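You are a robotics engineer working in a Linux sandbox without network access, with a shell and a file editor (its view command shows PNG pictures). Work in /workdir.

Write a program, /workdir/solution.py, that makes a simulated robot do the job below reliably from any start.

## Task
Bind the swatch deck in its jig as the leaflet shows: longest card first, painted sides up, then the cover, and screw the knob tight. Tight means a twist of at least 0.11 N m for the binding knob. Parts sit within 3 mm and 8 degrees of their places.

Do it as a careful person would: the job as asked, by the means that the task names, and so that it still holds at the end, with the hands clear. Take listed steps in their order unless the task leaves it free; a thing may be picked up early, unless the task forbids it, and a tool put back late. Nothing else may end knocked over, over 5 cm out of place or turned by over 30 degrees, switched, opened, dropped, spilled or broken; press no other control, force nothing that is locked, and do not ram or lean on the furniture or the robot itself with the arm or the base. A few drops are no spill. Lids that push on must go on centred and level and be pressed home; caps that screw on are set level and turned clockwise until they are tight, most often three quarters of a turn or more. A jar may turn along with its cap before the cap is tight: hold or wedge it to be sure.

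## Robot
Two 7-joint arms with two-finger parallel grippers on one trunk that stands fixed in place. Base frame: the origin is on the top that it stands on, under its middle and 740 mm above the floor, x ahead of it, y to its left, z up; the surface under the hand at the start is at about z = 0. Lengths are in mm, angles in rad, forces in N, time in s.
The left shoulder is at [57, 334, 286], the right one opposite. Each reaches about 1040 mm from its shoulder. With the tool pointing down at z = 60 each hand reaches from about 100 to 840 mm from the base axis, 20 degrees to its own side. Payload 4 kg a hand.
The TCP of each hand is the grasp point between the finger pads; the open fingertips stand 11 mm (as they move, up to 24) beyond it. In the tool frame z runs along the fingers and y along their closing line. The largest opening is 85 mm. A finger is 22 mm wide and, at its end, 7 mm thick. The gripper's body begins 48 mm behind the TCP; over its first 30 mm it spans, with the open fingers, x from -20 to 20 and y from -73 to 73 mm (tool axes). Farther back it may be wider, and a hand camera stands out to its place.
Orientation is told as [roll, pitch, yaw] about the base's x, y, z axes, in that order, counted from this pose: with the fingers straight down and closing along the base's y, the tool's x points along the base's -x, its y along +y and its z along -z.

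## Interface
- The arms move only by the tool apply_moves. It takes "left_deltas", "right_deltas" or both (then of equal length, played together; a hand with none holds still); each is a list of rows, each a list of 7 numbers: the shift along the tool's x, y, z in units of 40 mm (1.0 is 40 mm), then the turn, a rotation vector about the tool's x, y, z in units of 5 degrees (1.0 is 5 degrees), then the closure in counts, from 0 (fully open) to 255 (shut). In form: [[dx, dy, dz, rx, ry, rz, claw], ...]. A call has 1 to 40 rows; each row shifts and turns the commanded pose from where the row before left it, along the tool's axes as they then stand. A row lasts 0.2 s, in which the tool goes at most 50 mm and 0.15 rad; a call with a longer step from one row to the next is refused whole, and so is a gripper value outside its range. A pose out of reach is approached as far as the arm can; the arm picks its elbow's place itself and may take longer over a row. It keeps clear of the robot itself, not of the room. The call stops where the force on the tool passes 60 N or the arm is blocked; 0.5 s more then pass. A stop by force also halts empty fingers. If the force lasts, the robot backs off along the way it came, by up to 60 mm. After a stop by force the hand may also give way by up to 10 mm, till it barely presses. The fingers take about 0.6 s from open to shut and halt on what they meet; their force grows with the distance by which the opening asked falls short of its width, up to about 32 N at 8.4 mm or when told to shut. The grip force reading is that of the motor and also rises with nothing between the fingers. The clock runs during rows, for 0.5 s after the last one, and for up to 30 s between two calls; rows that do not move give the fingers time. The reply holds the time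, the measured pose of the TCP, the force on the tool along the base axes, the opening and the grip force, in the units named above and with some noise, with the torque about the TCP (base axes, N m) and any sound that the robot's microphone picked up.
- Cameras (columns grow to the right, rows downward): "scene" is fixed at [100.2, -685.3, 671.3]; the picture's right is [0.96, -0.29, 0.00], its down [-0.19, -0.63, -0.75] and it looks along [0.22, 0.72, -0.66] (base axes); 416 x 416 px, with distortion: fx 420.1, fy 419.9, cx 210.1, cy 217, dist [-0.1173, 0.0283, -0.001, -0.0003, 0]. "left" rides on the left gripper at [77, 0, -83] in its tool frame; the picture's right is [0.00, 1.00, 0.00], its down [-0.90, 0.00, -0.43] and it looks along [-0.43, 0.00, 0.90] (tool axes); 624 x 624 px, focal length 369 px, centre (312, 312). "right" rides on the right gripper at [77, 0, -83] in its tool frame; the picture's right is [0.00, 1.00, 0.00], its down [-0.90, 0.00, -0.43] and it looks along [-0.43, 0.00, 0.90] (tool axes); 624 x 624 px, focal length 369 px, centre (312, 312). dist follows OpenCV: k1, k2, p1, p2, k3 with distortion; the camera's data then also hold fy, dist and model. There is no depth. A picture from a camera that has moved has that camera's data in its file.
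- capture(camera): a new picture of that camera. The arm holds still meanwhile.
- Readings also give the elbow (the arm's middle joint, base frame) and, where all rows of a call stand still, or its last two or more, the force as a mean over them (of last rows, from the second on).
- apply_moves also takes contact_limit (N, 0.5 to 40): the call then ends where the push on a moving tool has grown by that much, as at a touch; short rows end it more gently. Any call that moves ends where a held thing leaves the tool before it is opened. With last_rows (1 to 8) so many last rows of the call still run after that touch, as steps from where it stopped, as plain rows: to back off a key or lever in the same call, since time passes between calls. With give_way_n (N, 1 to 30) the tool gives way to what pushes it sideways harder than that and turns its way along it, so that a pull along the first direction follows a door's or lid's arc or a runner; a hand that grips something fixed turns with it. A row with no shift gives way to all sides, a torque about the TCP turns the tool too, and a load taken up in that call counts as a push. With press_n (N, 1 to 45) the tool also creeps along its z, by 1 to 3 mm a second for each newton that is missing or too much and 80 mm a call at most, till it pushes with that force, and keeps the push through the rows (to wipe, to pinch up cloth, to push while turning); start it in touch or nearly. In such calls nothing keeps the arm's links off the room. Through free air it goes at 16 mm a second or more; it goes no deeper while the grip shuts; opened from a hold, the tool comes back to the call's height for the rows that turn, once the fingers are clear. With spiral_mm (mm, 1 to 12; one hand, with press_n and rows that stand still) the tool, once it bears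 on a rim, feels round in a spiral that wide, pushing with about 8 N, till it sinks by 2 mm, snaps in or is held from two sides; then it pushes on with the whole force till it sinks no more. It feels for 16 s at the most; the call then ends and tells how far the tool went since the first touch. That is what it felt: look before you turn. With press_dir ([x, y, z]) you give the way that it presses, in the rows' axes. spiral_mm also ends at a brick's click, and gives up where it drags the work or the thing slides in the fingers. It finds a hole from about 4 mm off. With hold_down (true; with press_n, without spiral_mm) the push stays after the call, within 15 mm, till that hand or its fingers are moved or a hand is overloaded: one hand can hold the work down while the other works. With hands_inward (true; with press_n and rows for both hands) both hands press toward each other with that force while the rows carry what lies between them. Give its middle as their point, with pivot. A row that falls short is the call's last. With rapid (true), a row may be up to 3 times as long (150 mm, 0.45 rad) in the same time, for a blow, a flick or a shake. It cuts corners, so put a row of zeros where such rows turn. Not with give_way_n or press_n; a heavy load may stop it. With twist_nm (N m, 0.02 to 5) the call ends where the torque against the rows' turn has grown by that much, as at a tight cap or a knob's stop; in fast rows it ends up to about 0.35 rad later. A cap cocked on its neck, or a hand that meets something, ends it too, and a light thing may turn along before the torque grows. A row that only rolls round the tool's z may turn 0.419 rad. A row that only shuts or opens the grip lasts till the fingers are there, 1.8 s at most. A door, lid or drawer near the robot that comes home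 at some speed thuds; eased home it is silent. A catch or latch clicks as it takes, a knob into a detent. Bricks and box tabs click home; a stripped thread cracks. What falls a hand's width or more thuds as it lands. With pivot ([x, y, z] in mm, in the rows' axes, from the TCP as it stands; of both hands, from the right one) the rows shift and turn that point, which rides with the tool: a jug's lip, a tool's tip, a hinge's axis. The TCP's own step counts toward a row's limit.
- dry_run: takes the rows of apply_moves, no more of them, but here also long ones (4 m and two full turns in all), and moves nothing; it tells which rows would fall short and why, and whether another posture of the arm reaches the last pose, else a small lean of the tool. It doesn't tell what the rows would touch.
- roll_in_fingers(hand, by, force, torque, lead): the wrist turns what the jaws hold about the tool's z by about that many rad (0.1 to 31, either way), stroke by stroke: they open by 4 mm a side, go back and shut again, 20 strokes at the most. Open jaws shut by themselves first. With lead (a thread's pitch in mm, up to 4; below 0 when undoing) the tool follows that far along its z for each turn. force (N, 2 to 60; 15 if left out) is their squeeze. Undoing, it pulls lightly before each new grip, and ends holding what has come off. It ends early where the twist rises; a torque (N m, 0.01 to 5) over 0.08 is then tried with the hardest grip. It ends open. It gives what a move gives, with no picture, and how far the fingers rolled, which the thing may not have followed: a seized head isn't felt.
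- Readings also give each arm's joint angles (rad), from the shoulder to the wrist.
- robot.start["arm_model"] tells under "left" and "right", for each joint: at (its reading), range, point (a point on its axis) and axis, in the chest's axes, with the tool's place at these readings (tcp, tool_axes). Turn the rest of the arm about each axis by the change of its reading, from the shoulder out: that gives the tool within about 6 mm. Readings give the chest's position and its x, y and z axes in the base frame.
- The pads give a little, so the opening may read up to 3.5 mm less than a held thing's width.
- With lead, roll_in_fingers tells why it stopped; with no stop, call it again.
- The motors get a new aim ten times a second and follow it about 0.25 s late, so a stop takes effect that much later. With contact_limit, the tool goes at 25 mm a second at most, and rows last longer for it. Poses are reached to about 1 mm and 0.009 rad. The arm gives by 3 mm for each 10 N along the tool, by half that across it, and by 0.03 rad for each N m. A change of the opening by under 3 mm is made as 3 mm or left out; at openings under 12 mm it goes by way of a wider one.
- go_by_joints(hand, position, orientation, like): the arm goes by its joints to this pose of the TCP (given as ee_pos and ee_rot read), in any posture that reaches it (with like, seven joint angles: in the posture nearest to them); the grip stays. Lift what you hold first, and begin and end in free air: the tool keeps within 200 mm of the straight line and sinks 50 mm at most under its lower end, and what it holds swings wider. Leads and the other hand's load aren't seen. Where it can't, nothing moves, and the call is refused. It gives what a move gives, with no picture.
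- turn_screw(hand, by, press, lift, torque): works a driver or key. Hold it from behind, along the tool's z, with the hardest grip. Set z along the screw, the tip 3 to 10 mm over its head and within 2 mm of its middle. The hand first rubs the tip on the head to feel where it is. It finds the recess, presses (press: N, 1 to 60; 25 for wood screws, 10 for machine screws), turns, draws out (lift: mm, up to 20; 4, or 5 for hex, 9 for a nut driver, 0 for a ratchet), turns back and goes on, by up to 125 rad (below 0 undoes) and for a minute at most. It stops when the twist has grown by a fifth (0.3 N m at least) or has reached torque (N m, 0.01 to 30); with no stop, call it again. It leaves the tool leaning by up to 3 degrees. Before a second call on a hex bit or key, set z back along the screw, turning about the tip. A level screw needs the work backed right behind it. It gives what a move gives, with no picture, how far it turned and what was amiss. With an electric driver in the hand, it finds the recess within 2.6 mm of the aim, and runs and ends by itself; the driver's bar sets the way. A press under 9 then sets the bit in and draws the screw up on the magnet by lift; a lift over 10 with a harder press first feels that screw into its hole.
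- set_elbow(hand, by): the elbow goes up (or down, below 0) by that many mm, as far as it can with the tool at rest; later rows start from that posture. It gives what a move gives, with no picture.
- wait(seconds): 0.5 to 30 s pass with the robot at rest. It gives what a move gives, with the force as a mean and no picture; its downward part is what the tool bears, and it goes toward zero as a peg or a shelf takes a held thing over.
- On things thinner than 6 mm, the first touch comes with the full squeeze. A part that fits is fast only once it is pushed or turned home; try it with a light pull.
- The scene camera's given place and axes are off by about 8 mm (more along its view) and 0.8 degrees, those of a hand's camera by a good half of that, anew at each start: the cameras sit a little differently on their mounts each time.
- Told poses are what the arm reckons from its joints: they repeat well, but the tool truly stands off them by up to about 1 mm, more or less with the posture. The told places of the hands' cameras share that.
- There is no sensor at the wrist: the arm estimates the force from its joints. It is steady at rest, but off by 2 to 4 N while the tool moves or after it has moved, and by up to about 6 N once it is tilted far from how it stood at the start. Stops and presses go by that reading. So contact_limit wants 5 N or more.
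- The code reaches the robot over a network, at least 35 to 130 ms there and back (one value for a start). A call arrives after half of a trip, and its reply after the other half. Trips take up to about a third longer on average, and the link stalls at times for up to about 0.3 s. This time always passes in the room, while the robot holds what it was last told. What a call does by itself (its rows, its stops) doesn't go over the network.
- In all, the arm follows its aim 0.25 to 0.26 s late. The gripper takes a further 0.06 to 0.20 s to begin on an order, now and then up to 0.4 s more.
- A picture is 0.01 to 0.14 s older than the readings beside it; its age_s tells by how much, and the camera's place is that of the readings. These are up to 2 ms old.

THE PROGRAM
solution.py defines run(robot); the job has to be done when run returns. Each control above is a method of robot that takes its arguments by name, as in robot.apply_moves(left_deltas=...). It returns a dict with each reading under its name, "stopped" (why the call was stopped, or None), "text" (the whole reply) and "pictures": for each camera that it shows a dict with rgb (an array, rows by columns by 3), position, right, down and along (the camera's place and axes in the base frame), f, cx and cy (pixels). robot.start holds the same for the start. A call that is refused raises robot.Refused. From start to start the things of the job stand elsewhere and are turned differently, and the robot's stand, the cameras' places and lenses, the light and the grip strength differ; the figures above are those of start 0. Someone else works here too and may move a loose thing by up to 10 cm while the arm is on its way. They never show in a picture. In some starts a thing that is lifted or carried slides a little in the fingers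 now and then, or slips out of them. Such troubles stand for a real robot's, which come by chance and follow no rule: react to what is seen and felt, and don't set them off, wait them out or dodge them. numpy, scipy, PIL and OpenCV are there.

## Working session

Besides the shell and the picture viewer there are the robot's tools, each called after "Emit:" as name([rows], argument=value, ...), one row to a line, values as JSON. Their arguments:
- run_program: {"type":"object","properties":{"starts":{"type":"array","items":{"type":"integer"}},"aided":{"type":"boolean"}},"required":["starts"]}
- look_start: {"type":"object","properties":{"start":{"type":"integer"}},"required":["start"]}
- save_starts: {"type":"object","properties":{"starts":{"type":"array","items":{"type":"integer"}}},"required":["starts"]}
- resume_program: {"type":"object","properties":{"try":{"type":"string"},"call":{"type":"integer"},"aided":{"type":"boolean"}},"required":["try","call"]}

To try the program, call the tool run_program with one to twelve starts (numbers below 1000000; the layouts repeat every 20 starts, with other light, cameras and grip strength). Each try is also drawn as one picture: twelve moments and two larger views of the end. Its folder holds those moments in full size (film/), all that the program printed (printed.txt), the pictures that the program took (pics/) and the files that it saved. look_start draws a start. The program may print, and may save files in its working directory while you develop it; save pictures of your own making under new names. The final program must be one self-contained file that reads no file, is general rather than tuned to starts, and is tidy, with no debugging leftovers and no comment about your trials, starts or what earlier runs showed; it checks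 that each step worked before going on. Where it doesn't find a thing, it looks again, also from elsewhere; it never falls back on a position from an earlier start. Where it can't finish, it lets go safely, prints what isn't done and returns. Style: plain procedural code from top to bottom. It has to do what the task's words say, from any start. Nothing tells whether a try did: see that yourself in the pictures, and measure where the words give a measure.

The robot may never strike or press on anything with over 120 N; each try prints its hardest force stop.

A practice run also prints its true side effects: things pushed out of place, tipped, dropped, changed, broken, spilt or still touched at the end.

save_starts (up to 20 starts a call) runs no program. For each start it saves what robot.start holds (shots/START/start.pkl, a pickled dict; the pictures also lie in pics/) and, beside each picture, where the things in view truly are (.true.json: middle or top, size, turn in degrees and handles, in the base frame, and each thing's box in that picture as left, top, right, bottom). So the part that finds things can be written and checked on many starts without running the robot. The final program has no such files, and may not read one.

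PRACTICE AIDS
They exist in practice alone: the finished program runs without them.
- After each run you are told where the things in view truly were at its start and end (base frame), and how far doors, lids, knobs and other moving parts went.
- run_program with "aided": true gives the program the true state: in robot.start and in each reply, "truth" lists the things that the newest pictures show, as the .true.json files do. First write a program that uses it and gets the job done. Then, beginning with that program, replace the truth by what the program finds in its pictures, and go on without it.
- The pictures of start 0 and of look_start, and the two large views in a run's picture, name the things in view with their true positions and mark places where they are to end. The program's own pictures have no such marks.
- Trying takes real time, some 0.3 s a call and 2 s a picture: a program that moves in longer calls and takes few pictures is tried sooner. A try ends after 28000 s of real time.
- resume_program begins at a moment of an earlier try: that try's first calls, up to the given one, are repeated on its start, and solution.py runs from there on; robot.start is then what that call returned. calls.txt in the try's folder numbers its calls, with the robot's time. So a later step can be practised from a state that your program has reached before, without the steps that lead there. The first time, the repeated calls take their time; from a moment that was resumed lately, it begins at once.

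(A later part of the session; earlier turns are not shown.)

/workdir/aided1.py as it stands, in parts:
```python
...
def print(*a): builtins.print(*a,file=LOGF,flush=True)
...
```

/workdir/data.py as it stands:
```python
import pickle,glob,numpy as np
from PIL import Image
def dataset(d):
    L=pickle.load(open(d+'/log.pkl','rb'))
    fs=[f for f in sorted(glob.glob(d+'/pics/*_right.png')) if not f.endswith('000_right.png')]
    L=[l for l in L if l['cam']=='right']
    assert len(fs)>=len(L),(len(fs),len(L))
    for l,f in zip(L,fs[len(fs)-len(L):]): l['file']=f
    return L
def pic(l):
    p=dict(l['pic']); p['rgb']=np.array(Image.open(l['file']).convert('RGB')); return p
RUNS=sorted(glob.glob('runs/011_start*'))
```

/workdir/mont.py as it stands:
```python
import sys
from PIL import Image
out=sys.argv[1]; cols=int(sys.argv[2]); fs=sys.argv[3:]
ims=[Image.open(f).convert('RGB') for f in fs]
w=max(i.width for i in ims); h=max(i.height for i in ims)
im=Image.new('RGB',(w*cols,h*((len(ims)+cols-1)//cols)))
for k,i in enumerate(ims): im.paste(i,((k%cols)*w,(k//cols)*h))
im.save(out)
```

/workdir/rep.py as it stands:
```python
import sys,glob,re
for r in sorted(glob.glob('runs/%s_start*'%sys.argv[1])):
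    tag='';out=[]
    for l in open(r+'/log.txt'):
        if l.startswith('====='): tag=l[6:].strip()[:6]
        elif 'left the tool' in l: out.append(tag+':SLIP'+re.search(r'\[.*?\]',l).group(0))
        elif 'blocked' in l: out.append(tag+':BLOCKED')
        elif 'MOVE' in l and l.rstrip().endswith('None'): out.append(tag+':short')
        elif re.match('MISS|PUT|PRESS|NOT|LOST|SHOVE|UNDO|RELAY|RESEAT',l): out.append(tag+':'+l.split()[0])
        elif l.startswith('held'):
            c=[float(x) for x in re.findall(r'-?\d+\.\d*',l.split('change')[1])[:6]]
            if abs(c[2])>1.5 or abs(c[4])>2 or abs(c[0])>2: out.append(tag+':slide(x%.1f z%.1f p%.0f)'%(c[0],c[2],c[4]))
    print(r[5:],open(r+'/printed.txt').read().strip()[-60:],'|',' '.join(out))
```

Emit:
run_program(starts=[108,109,110,111,112,113,114,115,116,117,118,119])

```text
start 108: the program ran to its end; ended at 578 s after 398 calls; force stops 0; side effects: none; picture: runs/067_start108/film.png
truly, at the start (base frame, mm): umber swatch card middle [354.0, 27.0, 15.0], turned -90.0 degrees; sienna swatch card middle [254.0, -207.0, 15.0], turned -90.0 degrees; sap swatch card middle [362.0, -339.0, 15.0], turned -90.0 degrees; leaf swatch card middle [366.0, 159.0, 15.0], turned -90.0 degrees; viridian swatch card middle [370.0, -141.0, 15.0], turned -90.0 degrees; cerulean swatch card middle [374.0, -273.0, 15.0], turned -90.0 degrees; ultramarine swatch card middle [234.0, 93.0, 15.0], turned -90.0 degrees; violet swatch card middle [382.0, 93.0, 15.0], turned -90.0 degrees; rose swatch card middle [226.0, -273.0, 15.0], turned -90.0 degrees; alizarin swatch card middle [222.0, -141.0, 15.0], turned -90.0 degrees; burnt orange swatch card middle [218.0, 159.0, 15.0], turned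 -90.0 degrees; gold swatch card middle [214.0, -339.0, 15.0], turned -90.0 degrees; lemon swatch card middle [402.0, -207.0, 15.0], turned -90.0 degrees; deck cover middle [207.0, 27.0, 16.0], turned -90.0 degrees; binding knob middle [429.0, -57.0, 15.0], turned 90.0 degrees; blue t-shirt middle [283.0, 325.0, 24.0], its own corners (two of the hem, then the upper outer ends) [[291.0, 295.0, 1.0], [303.0, 317.0, 1.0], [260.0, 374.0, 1.0], [364.0, 309.0, 7.0]], the middle of its top edge [223.0, 324.0, 10.0], 23% lying open
truly, at the end (base frame, mm): umber swatch card middle [302.0, -55.0, 23.0], turned -91.0 degrees; sienna swatch card middle [305.0, -55.0, 25.0], turned -91.0 degrees; sap swatch card middle [309.0, -55.0, 27.0], turned -91.0 degrees; leaf swatch card middle [313.0, -55.0, 29.0], turned -91.0 degrees; viridian swatch card middle [317.0, -56.0, 31.0], turned -91.0 degrees; cerulean swatch card middle [321.0, -55.0, 33.0], turned -92.0 degrees; ultramarine swatch card middle [326.0, -56.0, 35.0], turned -92.0 degrees; violet swatch card middle [329.0, -56.0, 37.0], turned -92.0 degrees; rose swatch card middle [334.0, -56.0, 39.0], turned -90.0 degrees; alizarin swatch card middle [338.0, -56.0, 41.0], turned -90.0 degrees; burnt orange swatch card middle [342.0, -56.0, 43.0], turned -90.0 degrees; gold swatch card middle [346.0, -56.0, 45.0], turned -90.0 degrees; lemon swatch card middle [350.0, -56.0, 47.0], turned -90.0 degrees; deck cover middle [355.0, -56.0, 49.0], turned -91.0 degrees; binding knob middle [375.0, -56.0, 59.0], turned -50.0 degrees; deck back middle [298.0, -55.0, 37.0], turned -91.0 degrees
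The deck is bound and the knob is tight.

start 109: the program ran to its end; ended at 612 s after 410 calls; force stops 0; side effects: none; picture: runs/067_start109/film.png
truly, at the start (base frame, mm): umber swatch card middle [354.0, 27.0, 15.0], turned -90.0 degrees; sienna swatch card middle [254.0, -207.0, 15.0], turned -90.0 degrees; sap swatch card middle [362.0, -339.0, 15.0], turned -90.0 degrees; leaf swatch card middle [366.0, 159.0, 15.0], turned -90.0 degrees; viridian swatch card middle [370.0, -141.0, 15.0], turned -90.0 degrees; cerulean swatch card middle [374.0, -273.0, 15.0], turned -90.0 degrees; ultramarine swatch card middle [234.0, 93.0, 15.0], turned -90.0 degrees; violet swatch card middle [382.0, 93.0, 15.0], turned -90.0 degrees; rose swatch card middle [226.0, -273.0, 15.0], turned -90.0 degrees; alizarin swatch card middle [222.0, -141.0, 15.0], turned -90.0 degrees; burnt orange swatch card middle [218.0, 159.0, 15.0], turned -90.0 degrees; gold swatch card middle [214.0, -339.0, 15.0], turned -90.0 degrees; lemon swatch card middle [402.0, -207.0, 15.0], turned -90.0 degrees; deck cover middle [207.0, 27.0, 16.0], turned -90.0 degrees; binding knob middle [433.0, -21.0, 15.0], turned 104.0 degrees; swatch leaflet middle [574.0, -54.0, 133.0], turned -90.0 degrees
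truly, at the end (base frame, mm): umber swatch card middle [302.0, -57.0, 23.0], turned -90.0 degrees; sienna swatch card middle [306.0, -57.0, 25.0], turned -90.0 degrees; sap swatch card middle [310.0, -57.0, 27.0], turned -90.0 degrees; leaf swatch card middle [313.0, -57.0, 29.0], turned -90.0 degrees; viridian swatch card middle [317.0, -57.0, 31.0], turned -90.0 degrees; cerulean swatch card middle [322.0, -57.0, 33.0], turned -90.0 degrees; ultramarine swatch card middle [325.0, -57.0, 35.0], turned -90.0 degrees; violet swatch card middle [329.0, -57.0, 37.0], turned -90.0 degrees; rose swatch card middle [334.0, -57.0, 39.0], turned -90.0 degrees; alizarin swatch card middle [338.0, -57.0, 41.0], turned -90.0 degrees; burnt orange swatch card middle [341.0, -57.0, 43.0], turned -90.0 degrees; gold swatch card middle [345.0, -56.0, 45.0], turned -90.0 degrees; lemon swatch card middle [349.0, -56.0, 47.0], turned -90.0 degrees; deck cover middle [354.0, -56.0, 49.0], turned -90.0 degrees; binding knob middle [375.0, -57.0, 59.0], turned -28.0 degrees; deck back middle [298.0, -57.0, 37.0], turned -90.0 degrees
The deck is bound and the knob is tight.

start 110: the program ran to its end; ended at 577 s after 404 calls; force stops 0; side effects: none; picture: runs/067_start110/film.png
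truly, at the start (base frame, mm): umber swatch card middle [354.0, 27.0, 15.0], turned -90.0 degrees; sienna swatch card middle [254.0, -207.0, 15.0], turned -90.0 degrees; sap swatch card middle [362.0, -339.0, 15.0], turned -90.0 degrees; leaf swatch card middle [366.0, 159.0, 15.0], turned -90.0 degrees; viridian swatch card middle [370.0, -141.0, 15.0], turned -90.0 degrees; cerulean swatch card middle [374.0, -273.0, 15.0], turned -90.0 degrees; ultramarine swatch card middle [234.0, 93.0, 15.0], turned -90.0 degrees; violet swatch card middle [382.0, 93.0, 15.0], turned -90.0 degrees; rose swatch card middle [226.0, -273.0, 15.0], turned -90.0 degrees; alizarin swatch card middle [222.0, -141.0, 15.0], turned -90.0 degrees; burnt orange swatch card middle [218.0, 159.0, 15.0], turned -90.0 degrees; gold swatch card middle [214.0, -339.0, 15.0], turned -90.0 degrees; lemon swatch card middle [402.0, -207.0, 15.0], turned -90.0 degrees; deck cover middle [207.0, 27.0, 16.0], turned -90.0 degrees; binding knob middle [436.0, -98.0, 15.0], turned 3.0 degrees; swatch leaflet middle [574.0, -54.0, 133.0], turned -91.0 degrees
truly, at the end (base frame, mm): umber swatch card middle [302.0, -57.0, 23.0], turned -90.0 degrees; sienna swatch card middle [306.0, -56.0, 25.0], turned -90.0 degrees; sap swatch card middle [310.0, -56.0, 27.0], turned -90.0 degrees; leaf swatch card middle [314.0, -57.0, 29.0], turned -90.0 degrees; viridian swatch card middle [318.0, -57.0, 31.0], turned -90.0 degrees; cerulean swatch card middle [322.0, -57.0, 33.0], turned -90.0 degrees; ultramarine swatch card middle [326.0, -57.0, 35.0], turned -90.0 degrees; violet swatch card middle [329.0, -57.0, 37.0], turned -90.0 degrees; rose swatch card middle [334.0, -57.0, 39.0], turned -90.0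 degrees; alizarin swatch card middle [338.0, -57.0, 41.0], turned -90.0 degrees; burnt orange swatch card middle [342.0, -57.0, 43.0], turned -90.0 degrees; gold swatch card middle [346.0, -56.0, 45.0], turned -90.0 degrees; lemon swatch card middle [350.0, -56.0, 47.0], turned -90.0 degrees; deck cover middle [354.0, -56.0, 49.0], turned -90.0 degrees; binding knob middle [375.0, -56.0, 59.0], turned -136.0 degrees; deck back middle [298.0, -58.0, 37.0], turned -89.0 degrees
The deck is bound and the knob is tight.

start 111: the program ran to its end; ended at 585 s after 408 calls; force stops 0; side effects: none; picture: runs/067_start111/film.png
truly, at the start (base frame, mm): umber swatch card middle [354.0, -23.0, 15.0], turned -90.0 degrees; sienna swatch card middle [254.0, -257.0, 15.0], turned -90.0 degrees; sap swatch card middle [362.0, -389.0, 15.0], turned -90.0 degrees; leaf swatch card middle [366.0, 109.0, 15.0], turned -90.0 degrees; viridian swatch card middle [370.0, -191.0, 15.0], turned -90.0 degrees; cerulean swatch card middle [374.0, -323.0, 15.0], turned -90.0 degrees; ultramarine swatch card middle [234.0, 43.0, 15.0], turned -90.0 degrees; violet swatch card middle [382.0, 43.0, 15.0], turned -90.0 degrees; rose swatch card middle [226.0, -323.0, 15.0], turned -90.0 degrees; alizarin swatch card middle [222.0, -191.0, 15.0], turned -90.0 degrees; burnt orange swatch card middle [218.0, 109.0, 15.0], turned -90.0 degrees; gold swatch card middle [214.0, -389.0, 15.0], turned -90.0 degrees; lemon swatch card middle [402.0, -257.0, 15.0], turned -90.0 degrees; deck cover middle [207.0, -23.0, 16.0], turned -90.0 degrees; binding knob middle [429.0, -107.0, 15.0], turned 90.0 degrees; swatch leaflet middle [570.0, -130.0, 133.0], turned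 -90.0 degrees
truly, at the end (base frame, mm): umber swatch card middle [301.0, -106.0, 23.0], turned -91.0 degrees; sienna swatch card middle [305.0, -106.0, 25.0], turned -91.0 degrees; sap swatch card middle [310.0, -106.0, 27.0], turned -91.0 degrees; leaf swatch card middle [314.0, -106.0, 29.0], turned -91.0 degrees; viridian swatch card middle [318.0, -106.0, 31.0], turned -91.0 degrees; cerulean swatch card middle [322.0, -106.0, 33.0], turned -91.0 degrees; ultramarine swatch card middle [326.0, -106.0, 35.0], turned -91.0 degrees; violet swatch card middle [330.0, -106.0, 37.0], turned -91.0 degrees; rose swatch card middle [334.0, -106.0, 39.0], turned -91.0 degrees; alizarin swatch card middle [337.0, -106.0, 41.0], turned -91.0 degrees; burnt orange swatch card middle [342.0, -106.0, 43.0], turned -90.0 degrees; gold swatch card middle [345.0, -106.0, 45.0], turned -91.0 degrees; lemon swatch card middle [350.0, -106.0, 47.0], turned -91.0 degrees; deck cover middle [354.0, -106.0, 49.0], turned -91.0 degrees; binding knob middle [375.0, -107.0, 59.0], turned -48.0 degrees; deck back middle [298.0, -106.0, 37.0], turned -90.0 degrees
The deck is bound and the knob is tight.

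start 112: the program ran to its end; ended at 425 s after 393 calls; force stops 0; side effects: none; picture: runs/067_start112/film.png
truly, at the start (base frame, mm): umber swatch card middle [404.0, -23.0, 15.0], turned -90.0 degrees; sienna swatch card middle [304.0, -257.0, 15.0], turned -90.0 degrees; sap swatch card middle [412.0, -389.0, 15.0], turned -90.0 degrees; leaf swatch card middle [416.0, 109.0, 15.0], turned -90.0 degrees; viridian swatch card middle [420.0, -191.0, 15.0], turned -90.0 degrees; cerulean swatch card middle [424.0, -323.0, 15.0], turned -90.0 degrees; ultramarine swatch card middle [284.0, 43.0, 15.0], turned -90.0 degrees; violet swatch card middle [432.0, 43.0, 15.0], turned -90.0 degrees; rose swatch card middle [276.0, -323.0, 15.0], turned -90.0 degrees; alizarin swatch card middle [272.0, -191.0, 15.0], turned -90.0 degrees; burnt orange swatch card middle [268.0, 109.0, 15.0], turned -90.0 degrees; gold swatch card middle [264.0, -389.0, 15.0], turned -90.0 degrees; lemon swatch card middle [452.0, -257.0, 15.0], turned -90.0 degrees; deck cover middle [257.0, -23.0, 16.0], turned -90.0 degrees; binding knob middle [468.0, -102.0, 15.0], turned 100.0 degrees; swatch leaflet middle [623.0, -155.0, 133.0], turned -89.0 degrees
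truly, at the end (base frame, mm): umber swatch card middle [352.0, -106.0, 23.0], turned -90.0 degrees; sienna swatch card middle [356.0, -106.0, 25.0], turned -90.0 degrees; sap swatch card middle [360.0, -106.0, 27.0], turned -90.0 degrees; leaf swatch card middle [364.0, -107.0, 29.0], turned -90.0 degrees; viridian swatch card middle [369.0, -106.0, 31.0], turned -90.0 degrees; cerulean swatch card middle [373.0, -106.0, 32.0], turned -90.0 degrees; ultramarine swatch card middle [376.0, -106.0, 34.0], turned -90.0 degrees; violet swatch card middle [380.0, -106.0, 36.0], turned -90.0 degrees; rose swatch card middle [385.0, -106.0, 38.0], turned -90.0 degrees; alizarin swatch card middle [389.0, -106.0, 40.0], turned -90.0 degrees; burnt orange swatch card middle [393.0, -106.0, 42.0], turned -90.0 degrees; gold swatch card middle [397.0, -106.0, 44.0], turned -90.0 degrees; lemon swatch card middle [401.0, -106.0, 46.0], turned -90.0 degrees; deck cover middle [405.0, -106.0, 48.0], turned -90.0 degrees; binding knob middle [481.0, -92.0, 17.0], turned 168.0 degrees; blue t-shirt middle [333.0, 275.0, 24.0], its own corners (two of the hem, then the upper outer ends) [[341.0, 245.0, 1.0], [353.0, 267.0, 1.0], [310.0, 324.0, 1.0], [414.0, 259.0, 7.0]], the middle of its top edge [273.0, 274.0, 10.0], 23% lying open
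Not done: the knob was not found. Not fitted: knob.

start 113: the program ran to its end; ended at 601 s after 400 calls; force stops 0; side effects: none; picture: runs/067_start113/film.png
truly, at the start (base frame, mm): umber swatch card middle [354.0, 127.0, 15.0], turned -90.0 degrees; sienna swatch card middle [254.0, -107.0, 15.0], turned -90.0 degrees; sap swatch card middle [362.0, -239.0, 15.0], turned -90.0 degrees; leaf swatch card middle [366.0, 259.0, 15.0], turned -90.0 degrees; viridian swatch card middle [370.0, -41.0, 15.0], turned -90.0 degrees; cerulean swatch card middle [374.0, -173.0, 15.0], turned -90.0 degrees; ultramarine swatch card middle [234.0, 193.0, 15.0], turned -90.0 degrees; violet swatch card middle [382.0, 193.0, 15.0], turned -90.0 degrees; rose swatch card middle [226.0, -173.0, 15.0], turned -90.0 degrees; alizarin swatch card middle [222.0, -41.0, 15.0], turned -90.0 degrees; burnt orange swatch card middle [218.0, 259.0, 15.0], turned -90.0 degrees; gold swatch card middle [214.0, -239.0, 15.0], turned -90.0 degrees; lemon swatch card middle [402.0, -107.0, 15.0], turned -90.0 degrees; deck cover middle [207.0, 127.0, 16.0], turned -90.0 degrees; binding knob middle [445.0, 39.0, 15.0], turned -135.0 degrees; blue t-shirt middle [283.0, 425.0, 24.0], its own corners (two of the hem, then the upper outer ends) [[291.0, 395.0, 1.0], [303.0, 417.0, 1.0], [260.0, 474.0, 1.0], [364.0, 409.0, 7.0]], the middle of its top edge [223.0, 424.0, 10.0], 23% lying open
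truly, at the end (base frame, mm): umber swatch card middle [302.0, 42.0, 23.0], turned -89.0 degrees; sienna swatch card middle [306.0, 42.0, 25.0], turned -89.0 degrees; sap swatch card middle [310.0, 42.0, 27.0], turned -89.0 degrees; leaf swatch card middle [314.0, 43.0, 29.0], turned -90.0 degrees; viridian swatch card middle [318.0, 43.0, 31.0], turned -89.0 degrees; cerulean swatch card middle [322.0, 43.0, 33.0], turned -89.0 degrees; ultramarine swatch card middle [326.0, 43.0, 35.0], turned -89.0 degrees; violet swatch card middle [330.0, 43.0, 37.0], turned -89.0 degrees; rose swatch card middle [334.0, 43.0, 39.0], turned -90.0 degrees; alizarin swatch card middle [338.0, 43.0, 41.0], turned -89.0 degrees; burnt orange swatch card middle [342.0, 43.0, 43.0], turned -90.0 degrees; gold swatch card middle [346.0, 43.0, 45.0], turned -90.0 degrees; lemon swatch card middle [350.0, 43.0, 47.0], turned -89.0 degrees; deck cover middle [355.0, 43.0, 49.0], turned -89.0 degrees; binding knob middle [375.0, 43.0, 59.0], turned 91.0 degrees; deck back middle [298.0, 42.0, 37.0], turned -89.0 degrees
The deck is bound and the knob is tight.

start 114: the program ran to its end; ended at 657 s after 442 calls; force stops 0; side effects: none; picture: runs/067_start114/film.png
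truly, at the start (base frame, mm): umber swatch card middle [354.0, 27.0, 15.0], turned -90.0 degrees; sienna swatch card middle [254.0, -207.0, 15.0], turned -90.0 degrees; sap swatch card middle [362.0, -339.0, 15.0], turned -90.0 degrees; leaf swatch card middle [366.0, 159.0, 15.0], turned -90.0 degrees; viridian swatch card middle [370.0, -141.0, 15.0], turned -90.0 degrees; cerulean swatch card middle [374.0, -273.0, 15.0], turned -90.0 degrees; ultramarine swatch card middle [234.0, 93.0, 15.0], turned -90.0 degrees; violet swatch card middle [382.0, 93.0, 15.0], turned -90.0 degrees; rose swatch card middle [226.0, -273.0, 15.0], turned -90.0 degrees; alizarin swatch card middle [222.0, -141.0, 15.0], turned -90.0 degrees; burnt orange swatch card middle [218.0, 159.0, 15.0], turned -90.0 degrees; gold swatch card middle [214.0, -339.0, 15.0], turned -90.0 degrees; lemon swatch card middle [402.0, -207.0, 15.0], turned -90.0 degrees; deck cover middle [207.0, 27.0, 16.0], turned -90.0 degrees; binding knob middle [418.0, -27.0, 15.0], turned 36.0 degrees; blue t-shirt middle [283.0, 325.0, 24.0], its own corners (two of the hem, then the upper outer ends) [[291.0, 295.0, 1.0], [303.0, 317.0, 1.0], [260.0, 374.0, 1.0], [364.0, 309.0, 7.0]], the middle of its top edge [223.0, 324.0, 10.0], 23% lying open
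truly, at the end (base frame, mm): umber swatch card middle [302.0, -57.0, 23.0], turned -90.0 degrees; sienna swatch card middle [307.0, -57.0, 25.0], turned -90.0 degrees; sap swatch card middle [311.0, -57.0, 27.0], turned -90.0 degrees; leaf swatch card middle [314.0, -57.0, 29.0], turned -90.0 degrees; viridian swatch card middle [319.0, -57.0, 31.0], turned -90.0 degrees; cerulean swatch card middle [322.0, -57.0, 33.0], turned -90.0 degrees; ultramarine swatch card middle [327.0, -57.0, 35.0], turned -90.0 degrees; violet swatch card middle [330.0, -57.0, 37.0], turned -90.0 degrees; rose swatch card middle [335.0, -57.0, 39.0], turned -90.0 degrees; alizarin swatch card middle [339.0, -57.0, 41.0], turned -90.0 degrees; burnt orange swatch card middle [343.0, -57.0, 43.0], turned -91.0 degrees; gold swatch card middle [347.0, -57.0, 45.0], turned -91.0 degrees; lemon swatch card middle [351.0, -57.0, 47.0], turned -90.0 degrees; deck cover middle [356.0, -57.0, 49.0], turned -91.0 degrees; binding knob middle [375.0, -57.0, 59.0], turned -96.0 degrees; deck back middle [298.0, -57.0, 37.0], turned -90.0 degrees
The deck is bound and the knob is tight.

start 115: the program ran to its end; ended at 580 s after 392 calls; force stops 0; side effects: none; picture: runs/067_start115/film.png
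truly, at the start (base frame, mm): umber swatch card middle [354.0, 27.0, 15.0], turned -90.0 degrees; sienna swatch card middle [254.0, -207.0, 15.0], turned -90.0 degrees; sap swatch card middle [362.0, -339.0, 15.0], turned -90.0 degrees; leaf swatch card middle [366.0, 159.0, 15.0], turned -90.0 degrees; viridian swatch card middle [370.0, -141.0, 15.0], turned -90.0 degrees; cerulean swatch card middle [374.0, -273.0, 15.0], turned -90.0 degrees; ultramarine swatch card middle [234.0, 93.0, 15.0], turned -90.0 degrees; violet swatch card middle [382.0, 93.0, 15.0], turned -90.0 degrees; rose swatch card middle [226.0, -273.0, 15.0], turned -90.0 degrees; alizarin swatch card middle [222.0, -141.0, 15.0], turned -90.0 degrees; burnt orange swatch card middle [218.0, 159.0, 15.0], turned -90.0 degrees; gold swatch card middle [214.0, -339.0, 15.0], turned -90.0 degrees; lemon swatch card middle [402.0, -207.0, 15.0], turned -90.0 degrees; deck cover middle [207.0, 27.0, 16.0], turned -90.0 degrees; binding knob middle [414.0, -45.0, 15.0], turned -164.0 degrees; swatch leaflet middle [576.0, -60.0, 133.0], turned -92.0 degrees
truly, at the end (base frame, mm): umber swatch card middle [302.0, -58.0, 23.0], turned -90.0 degrees; sienna swatch card middle [305.0, -58.0, 25.0], turned -90.0 degrees; sap swatch card middle [310.0, -58.0, 27.0], turned -89.0 degrees; leaf swatch card middle [314.0, -58.0, 29.0], turned -90.0 degrees; viridian swatch card middle [318.0, -58.0, 31.0], turned -90.0 degrees; cerulean swatch card middle [322.0, -58.0, 33.0], turned -89.0 degrees; ultramarine swatch card middle [326.0, -58.0, 35.0], turned -89.0 degrees; violet swatch card middle [330.0, -57.0, 37.0], turned -90.0 degrees; rose swatch card middle [334.0, -57.0, 39.0], turned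 -90.0 degrees; alizarin swatch card middle [338.0, -57.0, 41.0], turned -89.0 degrees; burnt orange swatch card middle [342.0, -57.0, 43.0], turned -90.0 degrees; gold swatch card middle [346.0, -57.0, 45.0], turned -90.0 degrees; lemon swatch card middle [349.0, -57.0, 47.0], turned -90.0 degrees; deck cover middle [354.0, -57.0, 49.0], turned -90.0 degrees; binding knob middle [375.0, -57.0, 59.0], turned 68.0 degrees; deck back middle [298.0, -58.0, 37.0], turned -89.0 degrees
The deck is bound and the knob is tight.

start 116: the program ran to its end; ended at 589 s after 396 calls; force stops 0; side effects: none; picture: runs/067_start116/film.png
truly, at the start (base frame, mm): umber swatch card middle [354.0, -23.0, 15.0], turned -90.0 degrees; sienna swatch card middle [254.0, -257.0, 15.0], turned -90.0 degrees; sap swatch card middle [362.0, -389.0, 15.0], turned -90.0 degrees; leaf swatch card middle [366.0, 109.0, 15.0], turned -90.0 degrees; viridian swatch card middle [370.0, -191.0, 15.0], turned -90.0 degrees; cerulean swatch card middle [374.0, -323.0, 15.0], turned -90.0 degrees; ultramarine swatch card middle [234.0, 43.0, 15.0], turned -90.0 degrees; violet swatch card middle [382.0, 43.0, 15.0], turned -90.0 degrees; rose swatch card middle [226.0, -323.0, 15.0], turned -90.0 degrees; alizarin swatch card middle [222.0, -191.0, 15.0], turned -90.0 degrees; burnt orange swatch card middle [218.0, 109.0, 15.0], turned -90.0 degrees; gold swatch card middle [214.0, -389.0, 15.0], turned -90.0 degrees; lemon swatch card middle [402.0, -257.0, 15.0], turned -90.0 degrees; deck cover middle [207.0, -23.0, 16.0], turned -90.0 degrees; binding knob middle [429.0, -107.0, 15.0], turned 90.0 degrees; swatch leaflet middle [574.0, -127.0, 133.0],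 turned -91.0 degrees
truly, at the end (base frame, mm): umber swatch card middle [302.0, -108.0, 23.0], turned -90.0 degrees; sienna swatch card middle [306.0, -108.0, 25.0], turned -90.0 degrees; sap swatch card middle [310.0, -108.0, 27.0], turned -90.0 degrees; leaf swatch card middle [314.0, -108.0, 29.0], turned -90.0 degrees; viridian swatch card middle [318.0, -108.0, 31.0], turned -90.0 degrees; cerulean swatch card middle [323.0, -108.0, 33.0], turned -90.0 degrees; ultramarine swatch card middle [327.0, -108.0, 35.0], turned -90.0 degrees; violet swatch card middle [331.0, -108.0, 37.0], turned -90.0 degrees; rose swatch card middle [334.0, -108.0, 39.0], turned -90.0 degrees; alizarin swatch card middle [338.0, -108.0, 41.0], turned -90.0 degrees; burnt orange swatch card middle [343.0, -108.0, 43.0], turned -89.0 degrees; gold swatch card middle [346.0, -107.0, 45.0], turned -90.0 degrees; lemon swatch card middle [350.0, -107.0, 47.0], turned -90.0 degrees; deck cover middle [355.0, -107.0, 49.0], turned -90.0 degrees; binding knob middle [375.0, -107.0, 59.0], turned -46.0 degrees; deck back middle [298.0, -108.0, 37.0], turned -90.0 degrees
The deck is bound and the knob is tight.

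start 117: the program ran to its end; ended at 574 s after 401 calls; force stops 0; side effects: none; picture: runs/067_start117/film.png
truly, at the start (base frame, mm): umber swatch card middle [304.0, 127.0, 15.0], turned -90.0 degrees; sienna swatch card middle [204.0, -107.0, 15.0], turned -90.0 degrees; sap swatch card middle [312.0, -239.0, 15.0], turned -90.0 degrees; leaf swatch card middle [316.0, 259.0, 15.0], turned -90.0 degrees; viridian swatch card middle [320.0, -41.0, 15.0], turned -90.0 degrees; cerulean swatch card middle [324.0, -173.0, 15.0], turned -90.0 degrees; ultramarine swatch card middle [184.0, 193.0, 15.0], turned -90.0 degrees; violet swatch card middle [332.0, 193.0, 15.0], turned -90.0 degrees; rose swatch card middle [176.0, -173.0, 15.0], turned -90.0 degrees; alizarin swatch card middle [172.0, -41.0, 15.0], turned -90.0 degrees; burnt orange swatch card middle [168.0, 259.0, 15.0], turned -90.0 degrees; gold swatch card middle [164.0, -239.0, 15.0], turned -90.0 degrees; lemon swatch card middle [352.0, -107.0, 15.0], turned -90.0 degrees; deck cover middle [157.0, 127.0, 16.0], turned -90.0 degrees; binding knob middle [372.0, 53.0, 15.0], turned -41.0 degrees; swatch leaflet middle [534.0, -2.0, 133.0], turned -90.0 degrees
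truly, at the end (base frame, mm): umber swatch card middle [252.0, 43.0, 23.0], turned -90.0 degrees; sienna swatch card middle [256.0, 42.0, 25.0], turned -90.0 degrees; sap swatch card middle [260.0, 43.0, 27.0], turned -90.0 degrees; leaf swatch card middle [265.0, 42.0, 29.0], turned -90.0 degrees; viridian swatch card middle [269.0, 43.0, 31.0], turned -90.0 degrees; cerulean swatch card middle [272.0, 42.0, 33.0], turned -90.0 degrees; ultramarine swatch card middle [276.0, 43.0, 35.0], turned -90.0 degrees; violet swatch card middle [280.0, 43.0, 37.0], turned -90.0 degrees; rose swatch card middle [285.0, 42.0, 39.0], turned -90.0 degrees; alizarin swatch card middle [289.0, 43.0, 41.0], turned -90.0 degrees; burnt orange swatch card middle [293.0, 42.0, 43.0], turned -90.0 degrees; gold swatch card middle [297.0, 42.0, 45.0], turned -90.0 degrees; lemon swatch card middle [300.0, 43.0, 47.0], turned -90.0 degrees; deck cover middle [306.0, 43.0, 49.0], turned -90.0 degrees; binding knob middle [325.0, 43.0, 59.0], turned -175.0 degrees; deck back middle [248.0, 41.0, 37.0], turned -89.0 degrees
The deck is bound and the knob is tight.

start 118: the program ran to its end; ended at 611 s after 413 calls; force stops 0; side effects: none; picture: runs/067_start118/film.png
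truly, at the start (base frame, mm): umber swatch card middle [354.0, 27.0, 15.0], turned -90.0 degrees; sienna swatch card middle [254.0, -207.0, 15.0], turned -90.0 degrees; sap swatch card middle [362.0, -339.0, 15.0], turned -90.0 degrees; leaf swatch card middle [366.0, 159.0, 15.0], turned -90.0 degrees; viridian swatch card middle [370.0, -141.0, 15.0], turned -90.0 degrees; cerulean swatch card middle [374.0, -273.0, 15.0], turned -90.0 degrees; ultramarine swatch card middle [234.0, 93.0, 15.0], turned -90.0 degrees; violet swatch card middle [382.0, 93.0, 15.0], turned -90.0 degrees; rose swatch card middle [226.0, -273.0, 15.0], turned -90.0 degrees; alizarin swatch card middle [222.0, -141.0, 15.0], turned -90.0 degrees; burnt orange swatch card middle [218.0, 159.0, 15.0], turned -90.0 degrees; gold swatch card middle [214.0, -339.0, 15.0], turned -90.0 degrees; lemon swatch card middle [402.0, -207.0, 15.0], turned -90.0 degrees; deck cover middle [207.0, 27.0, 16.0], turned -90.0 degrees; binding knob middle [420.0, -76.0, 15.0], turned -13.0 degrees; blue t-shirt middle [283.0, 325.0, 24.0], its own corners (two of the hem, then the upper outer ends) [[291.0, 295.0, 1.0], [303.0, 317.0, 1.0], [260.0, 374.0, 1.0], [364.0, 309.0, 7.0]], the middle of its top edge [223.0, 324.0, 10.0], 23% lying open
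truly, at the end (base frame, mm): umber swatch card middle [301.0, -57.0, 23.0], turned -90.0 degrees; sienna swatch card middle [305.0, -57.0, 25.0], turned -90.0 degrees; sap swatch card middle [309.0, -56.0, 27.0], turned -90.0 degrees; leaf swatch card middle [313.0, -57.0, 29.0], turned -90.0 degrees; viridian swatch card middle [317.0, -57.0, 31.0], turned -90.0 degrees; cerulean swatch card middle [321.0, -56.0, 33.0], turned -90.0 degrees; ultramarine swatch card middle [326.0, -56.0, 35.0], turned -90.0 degrees; violet swatch card middle [329.0, -56.0, 37.0], turned -90.0 degrees; rose swatch card middle [333.0, -56.0, 39.0], turned -90.0 degrees; alizarin swatch card middle [337.0, -56.0, 41.0], turned -90.0 degrees; burnt orange swatch card middle [341.0, -56.0, 43.0], turned -90.0 degrees; gold swatch card middle [346.0, -56.0, 45.0], turned -90.0 degrees; lemon swatch card middle [349.0, -56.0, 47.0], turned -90.0 degrees; deck cover middle [354.0, -56.0, 49.0], turned -90.0 degrees; binding knob middle [375.0, -57.0, 59.0], turned -151.0 degrees; deck back middle [298.0, -57.0, 37.0], turned -90.0 degrees
The deck is bound and the knob is tight.

start 119: the program ran to its end; ended at 623 s after 417 calls; force stops 0; side effects: none; picture: runs/067_start119/film.png
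truly, at the start (base frame, mm): umber swatch card middle [354.0, 27.0, 15.0], turned -90.0 degrees; sienna swatch card middle [254.0, -207.0, 15.0], turned -90.0 degrees; sap swatch card middle [362.0, -339.0, 15.0], turned -90.0 degrees; leaf swatch card middle [366.0, 159.0, 15.0], turned -90.0 degrees; viridian swatch card middle [370.0, -141.0, 15.0], turned -90.0 degrees; cerulean swatch card middle [374.0, -273.0, 15.0], turned -90.0 degrees; ultramarine swatch card middle [234.0, 93.0, 15.0], turned -90.0 degrees; violet swatch card middle [382.0, 93.0, 15.0], turned -90.0 degrees; rose swatch card middle [226.0, -273.0, 15.0], turned -90.0 degrees; alizarin swatch card middle [222.0, -141.0, 15.0], turned -90.0 degrees; burnt orange swatch card middle [218.0, 159.0, 15.0], turned -90.0 degrees; gold swatch card middle [214.0, -339.0, 15.0], turned -90.0 degrees; lemon swatch card middle [402.0, -207.0, 15.0], turned -90.0 degrees; deck cover middle [207.0, 27.0, 16.0], turned -90.0 degrees; binding knob middle [415.0, -84.0, 15.0], turned 9.0 degrees; swatch leaflet middle [578.0, -127.0, 133.0], turned -89.0 degrees
truly, at the end (base frame, mm): umber swatch card middle [302.0, -56.0, 23.0], turned -90.0 degrees; sienna swatch card middle [306.0, -56.0, 25.0], turned -91.0 degrees; sap swatch card middle [310.0, -56.0, 27.0], turned -90.0 degrees; leaf swatch card middle [314.0, -56.0, 29.0], turned -90.0 degrees; viridian swatch card middle [318.0, -56.0, 31.0], turned -90.0 degrees; cerulean swatch card middle [322.0, -56.0, 33.0], turned -91.0 degrees; ultramarine swatch card middle [326.0, -56.0, 35.0], turned -91.0 degrees; violet swatch card middle [330.0, -56.0, 37.0], turned -91.0 degrees; rose swatch card middle [334.0, -56.0, 39.0], turned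 -90.0 degrees; alizarin swatch card middle [338.0, -56.0, 41.0], turned -90.0 degrees; burnt orange swatch card middle [342.0, -56.0, 43.0], turned -91.0 degrees; gold swatch card middle [346.0, -56.0, 45.0], turned -91.0 degrees; lemon swatch card middle [350.0, -56.0, 47.0], turned -91.0 degrees; deck cover middle [355.0, -56.0, 49.0], turned -89.0 degrees; binding knob middle [375.0, -57.0, 59.0], turned -129.0 degrees; deck back middle [298.0, -56.0, 37.0], turned -91.0 degrees
The deck is bound and the knob is tight.
```

```bash
cd /workdir; python3 rep.py 067; python3 st.py 067; grep -A40 "===== knob" runs/067_start112/log.txt | cut -c1-240; python3 - <<'E'
from data import dataset
import os
L=dataset('runs/067_start112'); K=[l['file'] for l in L if l['tag']=='knob']; print(len(K))
os.system('python3 mont.py m.png 2 '+' '.join(K[:5][-4:]))
E
```

```text
067_start108 The deck is bound and the knob is tight. | 
067_start109 The deck is bound and the knob is tight. | 
067_start110 The deck is bound and the knob is tight. | 114 mm:slide(x0.1 z-4.0 p-0) cover :slide(x2.0 z-0.6 p-3) cover :slide(x-1.5 z-0.1 p2)
067_start111 The deck is bound and the knob is tight. | cover :PRESS
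067_start112 Not done: the knob was not found. Not fitted: knob. | 82 mm :slide(x-0.5 z-1.9 p1) knob t:SLIP[ 467.93 -101.28   95.  ]
067_start113 The deck is bound and the knob is tight. | 
067_start114 The deck is bound and the knob is tight. | 106 mm:PRESS 106 mm:PRESS 106 mm:PRESS 106 mm:LOST 90 mm :slide(x0.2 z-2.9 p0)
067_start115 The deck is bound and the knob is tight. | 
067_start116 The deck is bound and the knob is tight. | 
067_start117 The deck is bound and the knob is tight. | 
067_start118 The deck is bound and the knob is tight. | 170 mm:slide(x0.1 z-3.6 p-0) 146 mm:slide(x-0.2 z-3.0 p-0) cover :slide(x4.0 z-3.2 p-4) cover :slide(x-3.5 z2.6 p2) cover :MISS
067_start119 The deck is bound and the knob is tight. | 74 mm :slide(x-0.5 z-1.6 p0) cover :slide(x1.6 z-1.1 p-2)
stack lowest best [(0.86, '106 m', '067_start110'), (0.86, '106 m', '067_start112'), (0.86, '106 m', '067_start113'), (0.86, '106 m', '067_start114'), (0.86, '106 m', '067_start115')]
stack least margin [(0.96, 0.87, 'cover', '067_start111'), (0.97, 0.85, 'cover', '067_start111'), (0.86, 0.71, '106 m', '067_start113'), (0.97, 0.8, 'cover', '067_start116'), (0.96, 0.78, 'cover', '067_start108'), (0.96, 0.74, 'cover', '067_start109')]
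knob lowest [([0.51, 0.103], 18.81, '067_start112'), ([0.59, 0.11], 28.42, '067_start112'), ([0.63, 0.004], 84.57, '067_start119'), ([0.64, 0.004], 25.61, '067_start119'), ([0.67, 0.004], 69.59, '067_start119'), ([0.7, 0.002], 86.4, '067_start115')]
post lowest share [([2.44, 0.71], '067_start114'), ([2.54, 0.81], '067_start108'), ([2.57, 0.81], '067_start119'), ([2.69, 0.85], '067_start110')] r 2.44 2.76
held lowest score [([0.66, 0.73], 0.2, 'cover', '067_start118'), ([0.73, 0.94], 0.2, '82 mm', '067_start117'), ([0.75, 0.66], 0.2, 'cover', '067_start118'), ([0.77, 0.71], 0.2, '162 m', '067_start109')]
held lowest share [([0.84, 0.59], 0.2, 'cover', '067_start109'), ([0.85, 0.59], 376.39, 'cover', '067_start109'), ([0.85, 0.59], 376.41, 'cover', '067_start109'), ([0.75, 0.66], 0.2, 'cover', '067_start118')]
lying lowest [([0.93, 0.8], 'cover', '067_start119'), ([0.93, 0.81], 'cover', '067_start114'), ([0.93, 0.91], '162 m', '067_start119')] [([0.96, 0.78], 'cover', '067_start118'), ([0.97, 0.79], 'cover', '067_start111'), ([0.97, 0.8], 'cover', '067_start108')]
===== knob t 369.9
  pic 64 t 372.9
disc [ 468.34 -101.26   23.82] rpy [-0. -0.  0.] share 1.00 marks 0.002 
  pic 65 t 376.7
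disc [ 467.98 -101.35   23.55] rpy [-0.    0.   -0.02] share 0.83 marks 0.003 
knob grasp [ 467.98 -101.35   34.55] rpy [0. 0. 0.] clearance 7.425795957851257
grip 21.6
   MOVE [ 467.93 -101.28   95.  ] rpy [ 0.02  0.03 -0.02] err [-0.47 -0.52 -0.1 ] [0.4 1.4 1.6] [-0.6, 0.9, 0.3] stopped in row 2 (right hand): the held thing left the tool; the commanded pose is now the measured one
  pic 66 t 387.4
  pic 67 t 392.6
  pic 68 t 397.7
  pic 69 t 401.4
disc [491.04 -93.33  18.81] rpy [-0. -0. -0.] share 0.51 marks 0.103 
  pic 70 t 405.0
disc [469.66 -94.75  28.42] rpy [-0.   -0.02 -0.  ] share 0.59 marks 0.110 
  pic 71 t 408.4
  pic 72 t 413.6
  pic 73 t 418.7
  pic 74 t 423.8
11
```

View /workdir/m.png

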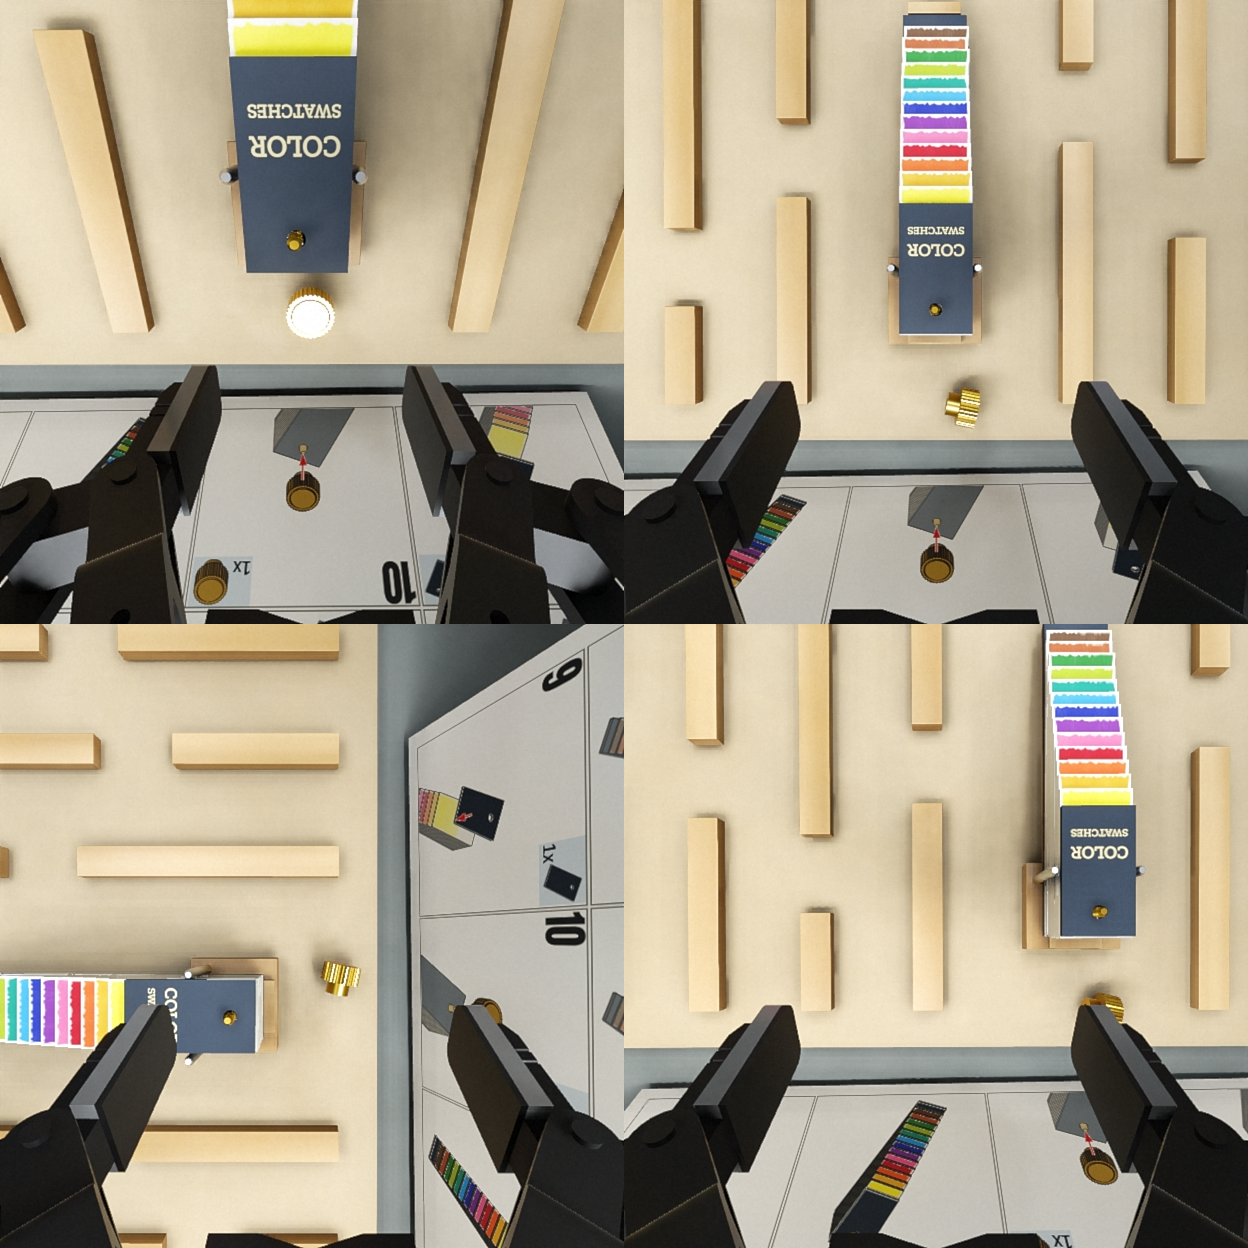

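```bash
cd /workdir && ls && wc -l main.py && diff main.py main_v14.py && echo same && cat build.py
```

```text
aided1.py
all_left.png
all_right.png
all_scene.png
build.py
data.py
dropcall.py
drops.pkl
edit1.py
faces.pkl
fallvis.py
hung.py
hungcall.py
knobset.pkl
knobset.py
knobvis.py
lib0.py
lib1.py
lost.pkl
lost2.pkl
lostpics.py
m.png
m2.png
main.py
main_v1.py
main_v10.py
main_v11.py
main_v12.py
main_v13.py
main_v14.py
main_v2.py
main_v3.py
main_v4.py
main_v5.py
main_v6.py
main_v7.py
main_v8.py
main_v9.py
mklost.py
mktest.py
mont.py
mounts.pkl
pics
rec.py
rep.py
rests.pkl
rolls.py
rough
runs
shots
slides.py
snip.py
snip.tmpl
snip2.py
snip_recover.py
solution.py
st.py
stacked.pkl
start0
summ.py
t1.py
t10.py
t11.py
t12.py
t13.py
t14.py
t15.py
t16.py
t17.py
t18.py
t19.py
t2.py
t20.py
t21.py
t3.py
t4.py
t5.py
t6.py
t7.py
t8.py
t9.py
vis0.py
vision.py
1207 main.py
same
import sys,re
s=open('main.py').read()
if sys.argv[1]=='final':
    s=re.sub(r'(?s)# DEV-BEGIN.*?# DEV-END\n+','',s)
    s=''.join(l for l in s.splitlines(True) if not l.rstrip().endswith('# DEV'))
elif len(sys.argv)>2: s=s.replace('INJECT = 0.0','INJECT = '+sys.argv[2])
compile(s,'solution.py','exec'); open('solution.py','w').write(s); print(len(s.splitlines()),'lines')
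```

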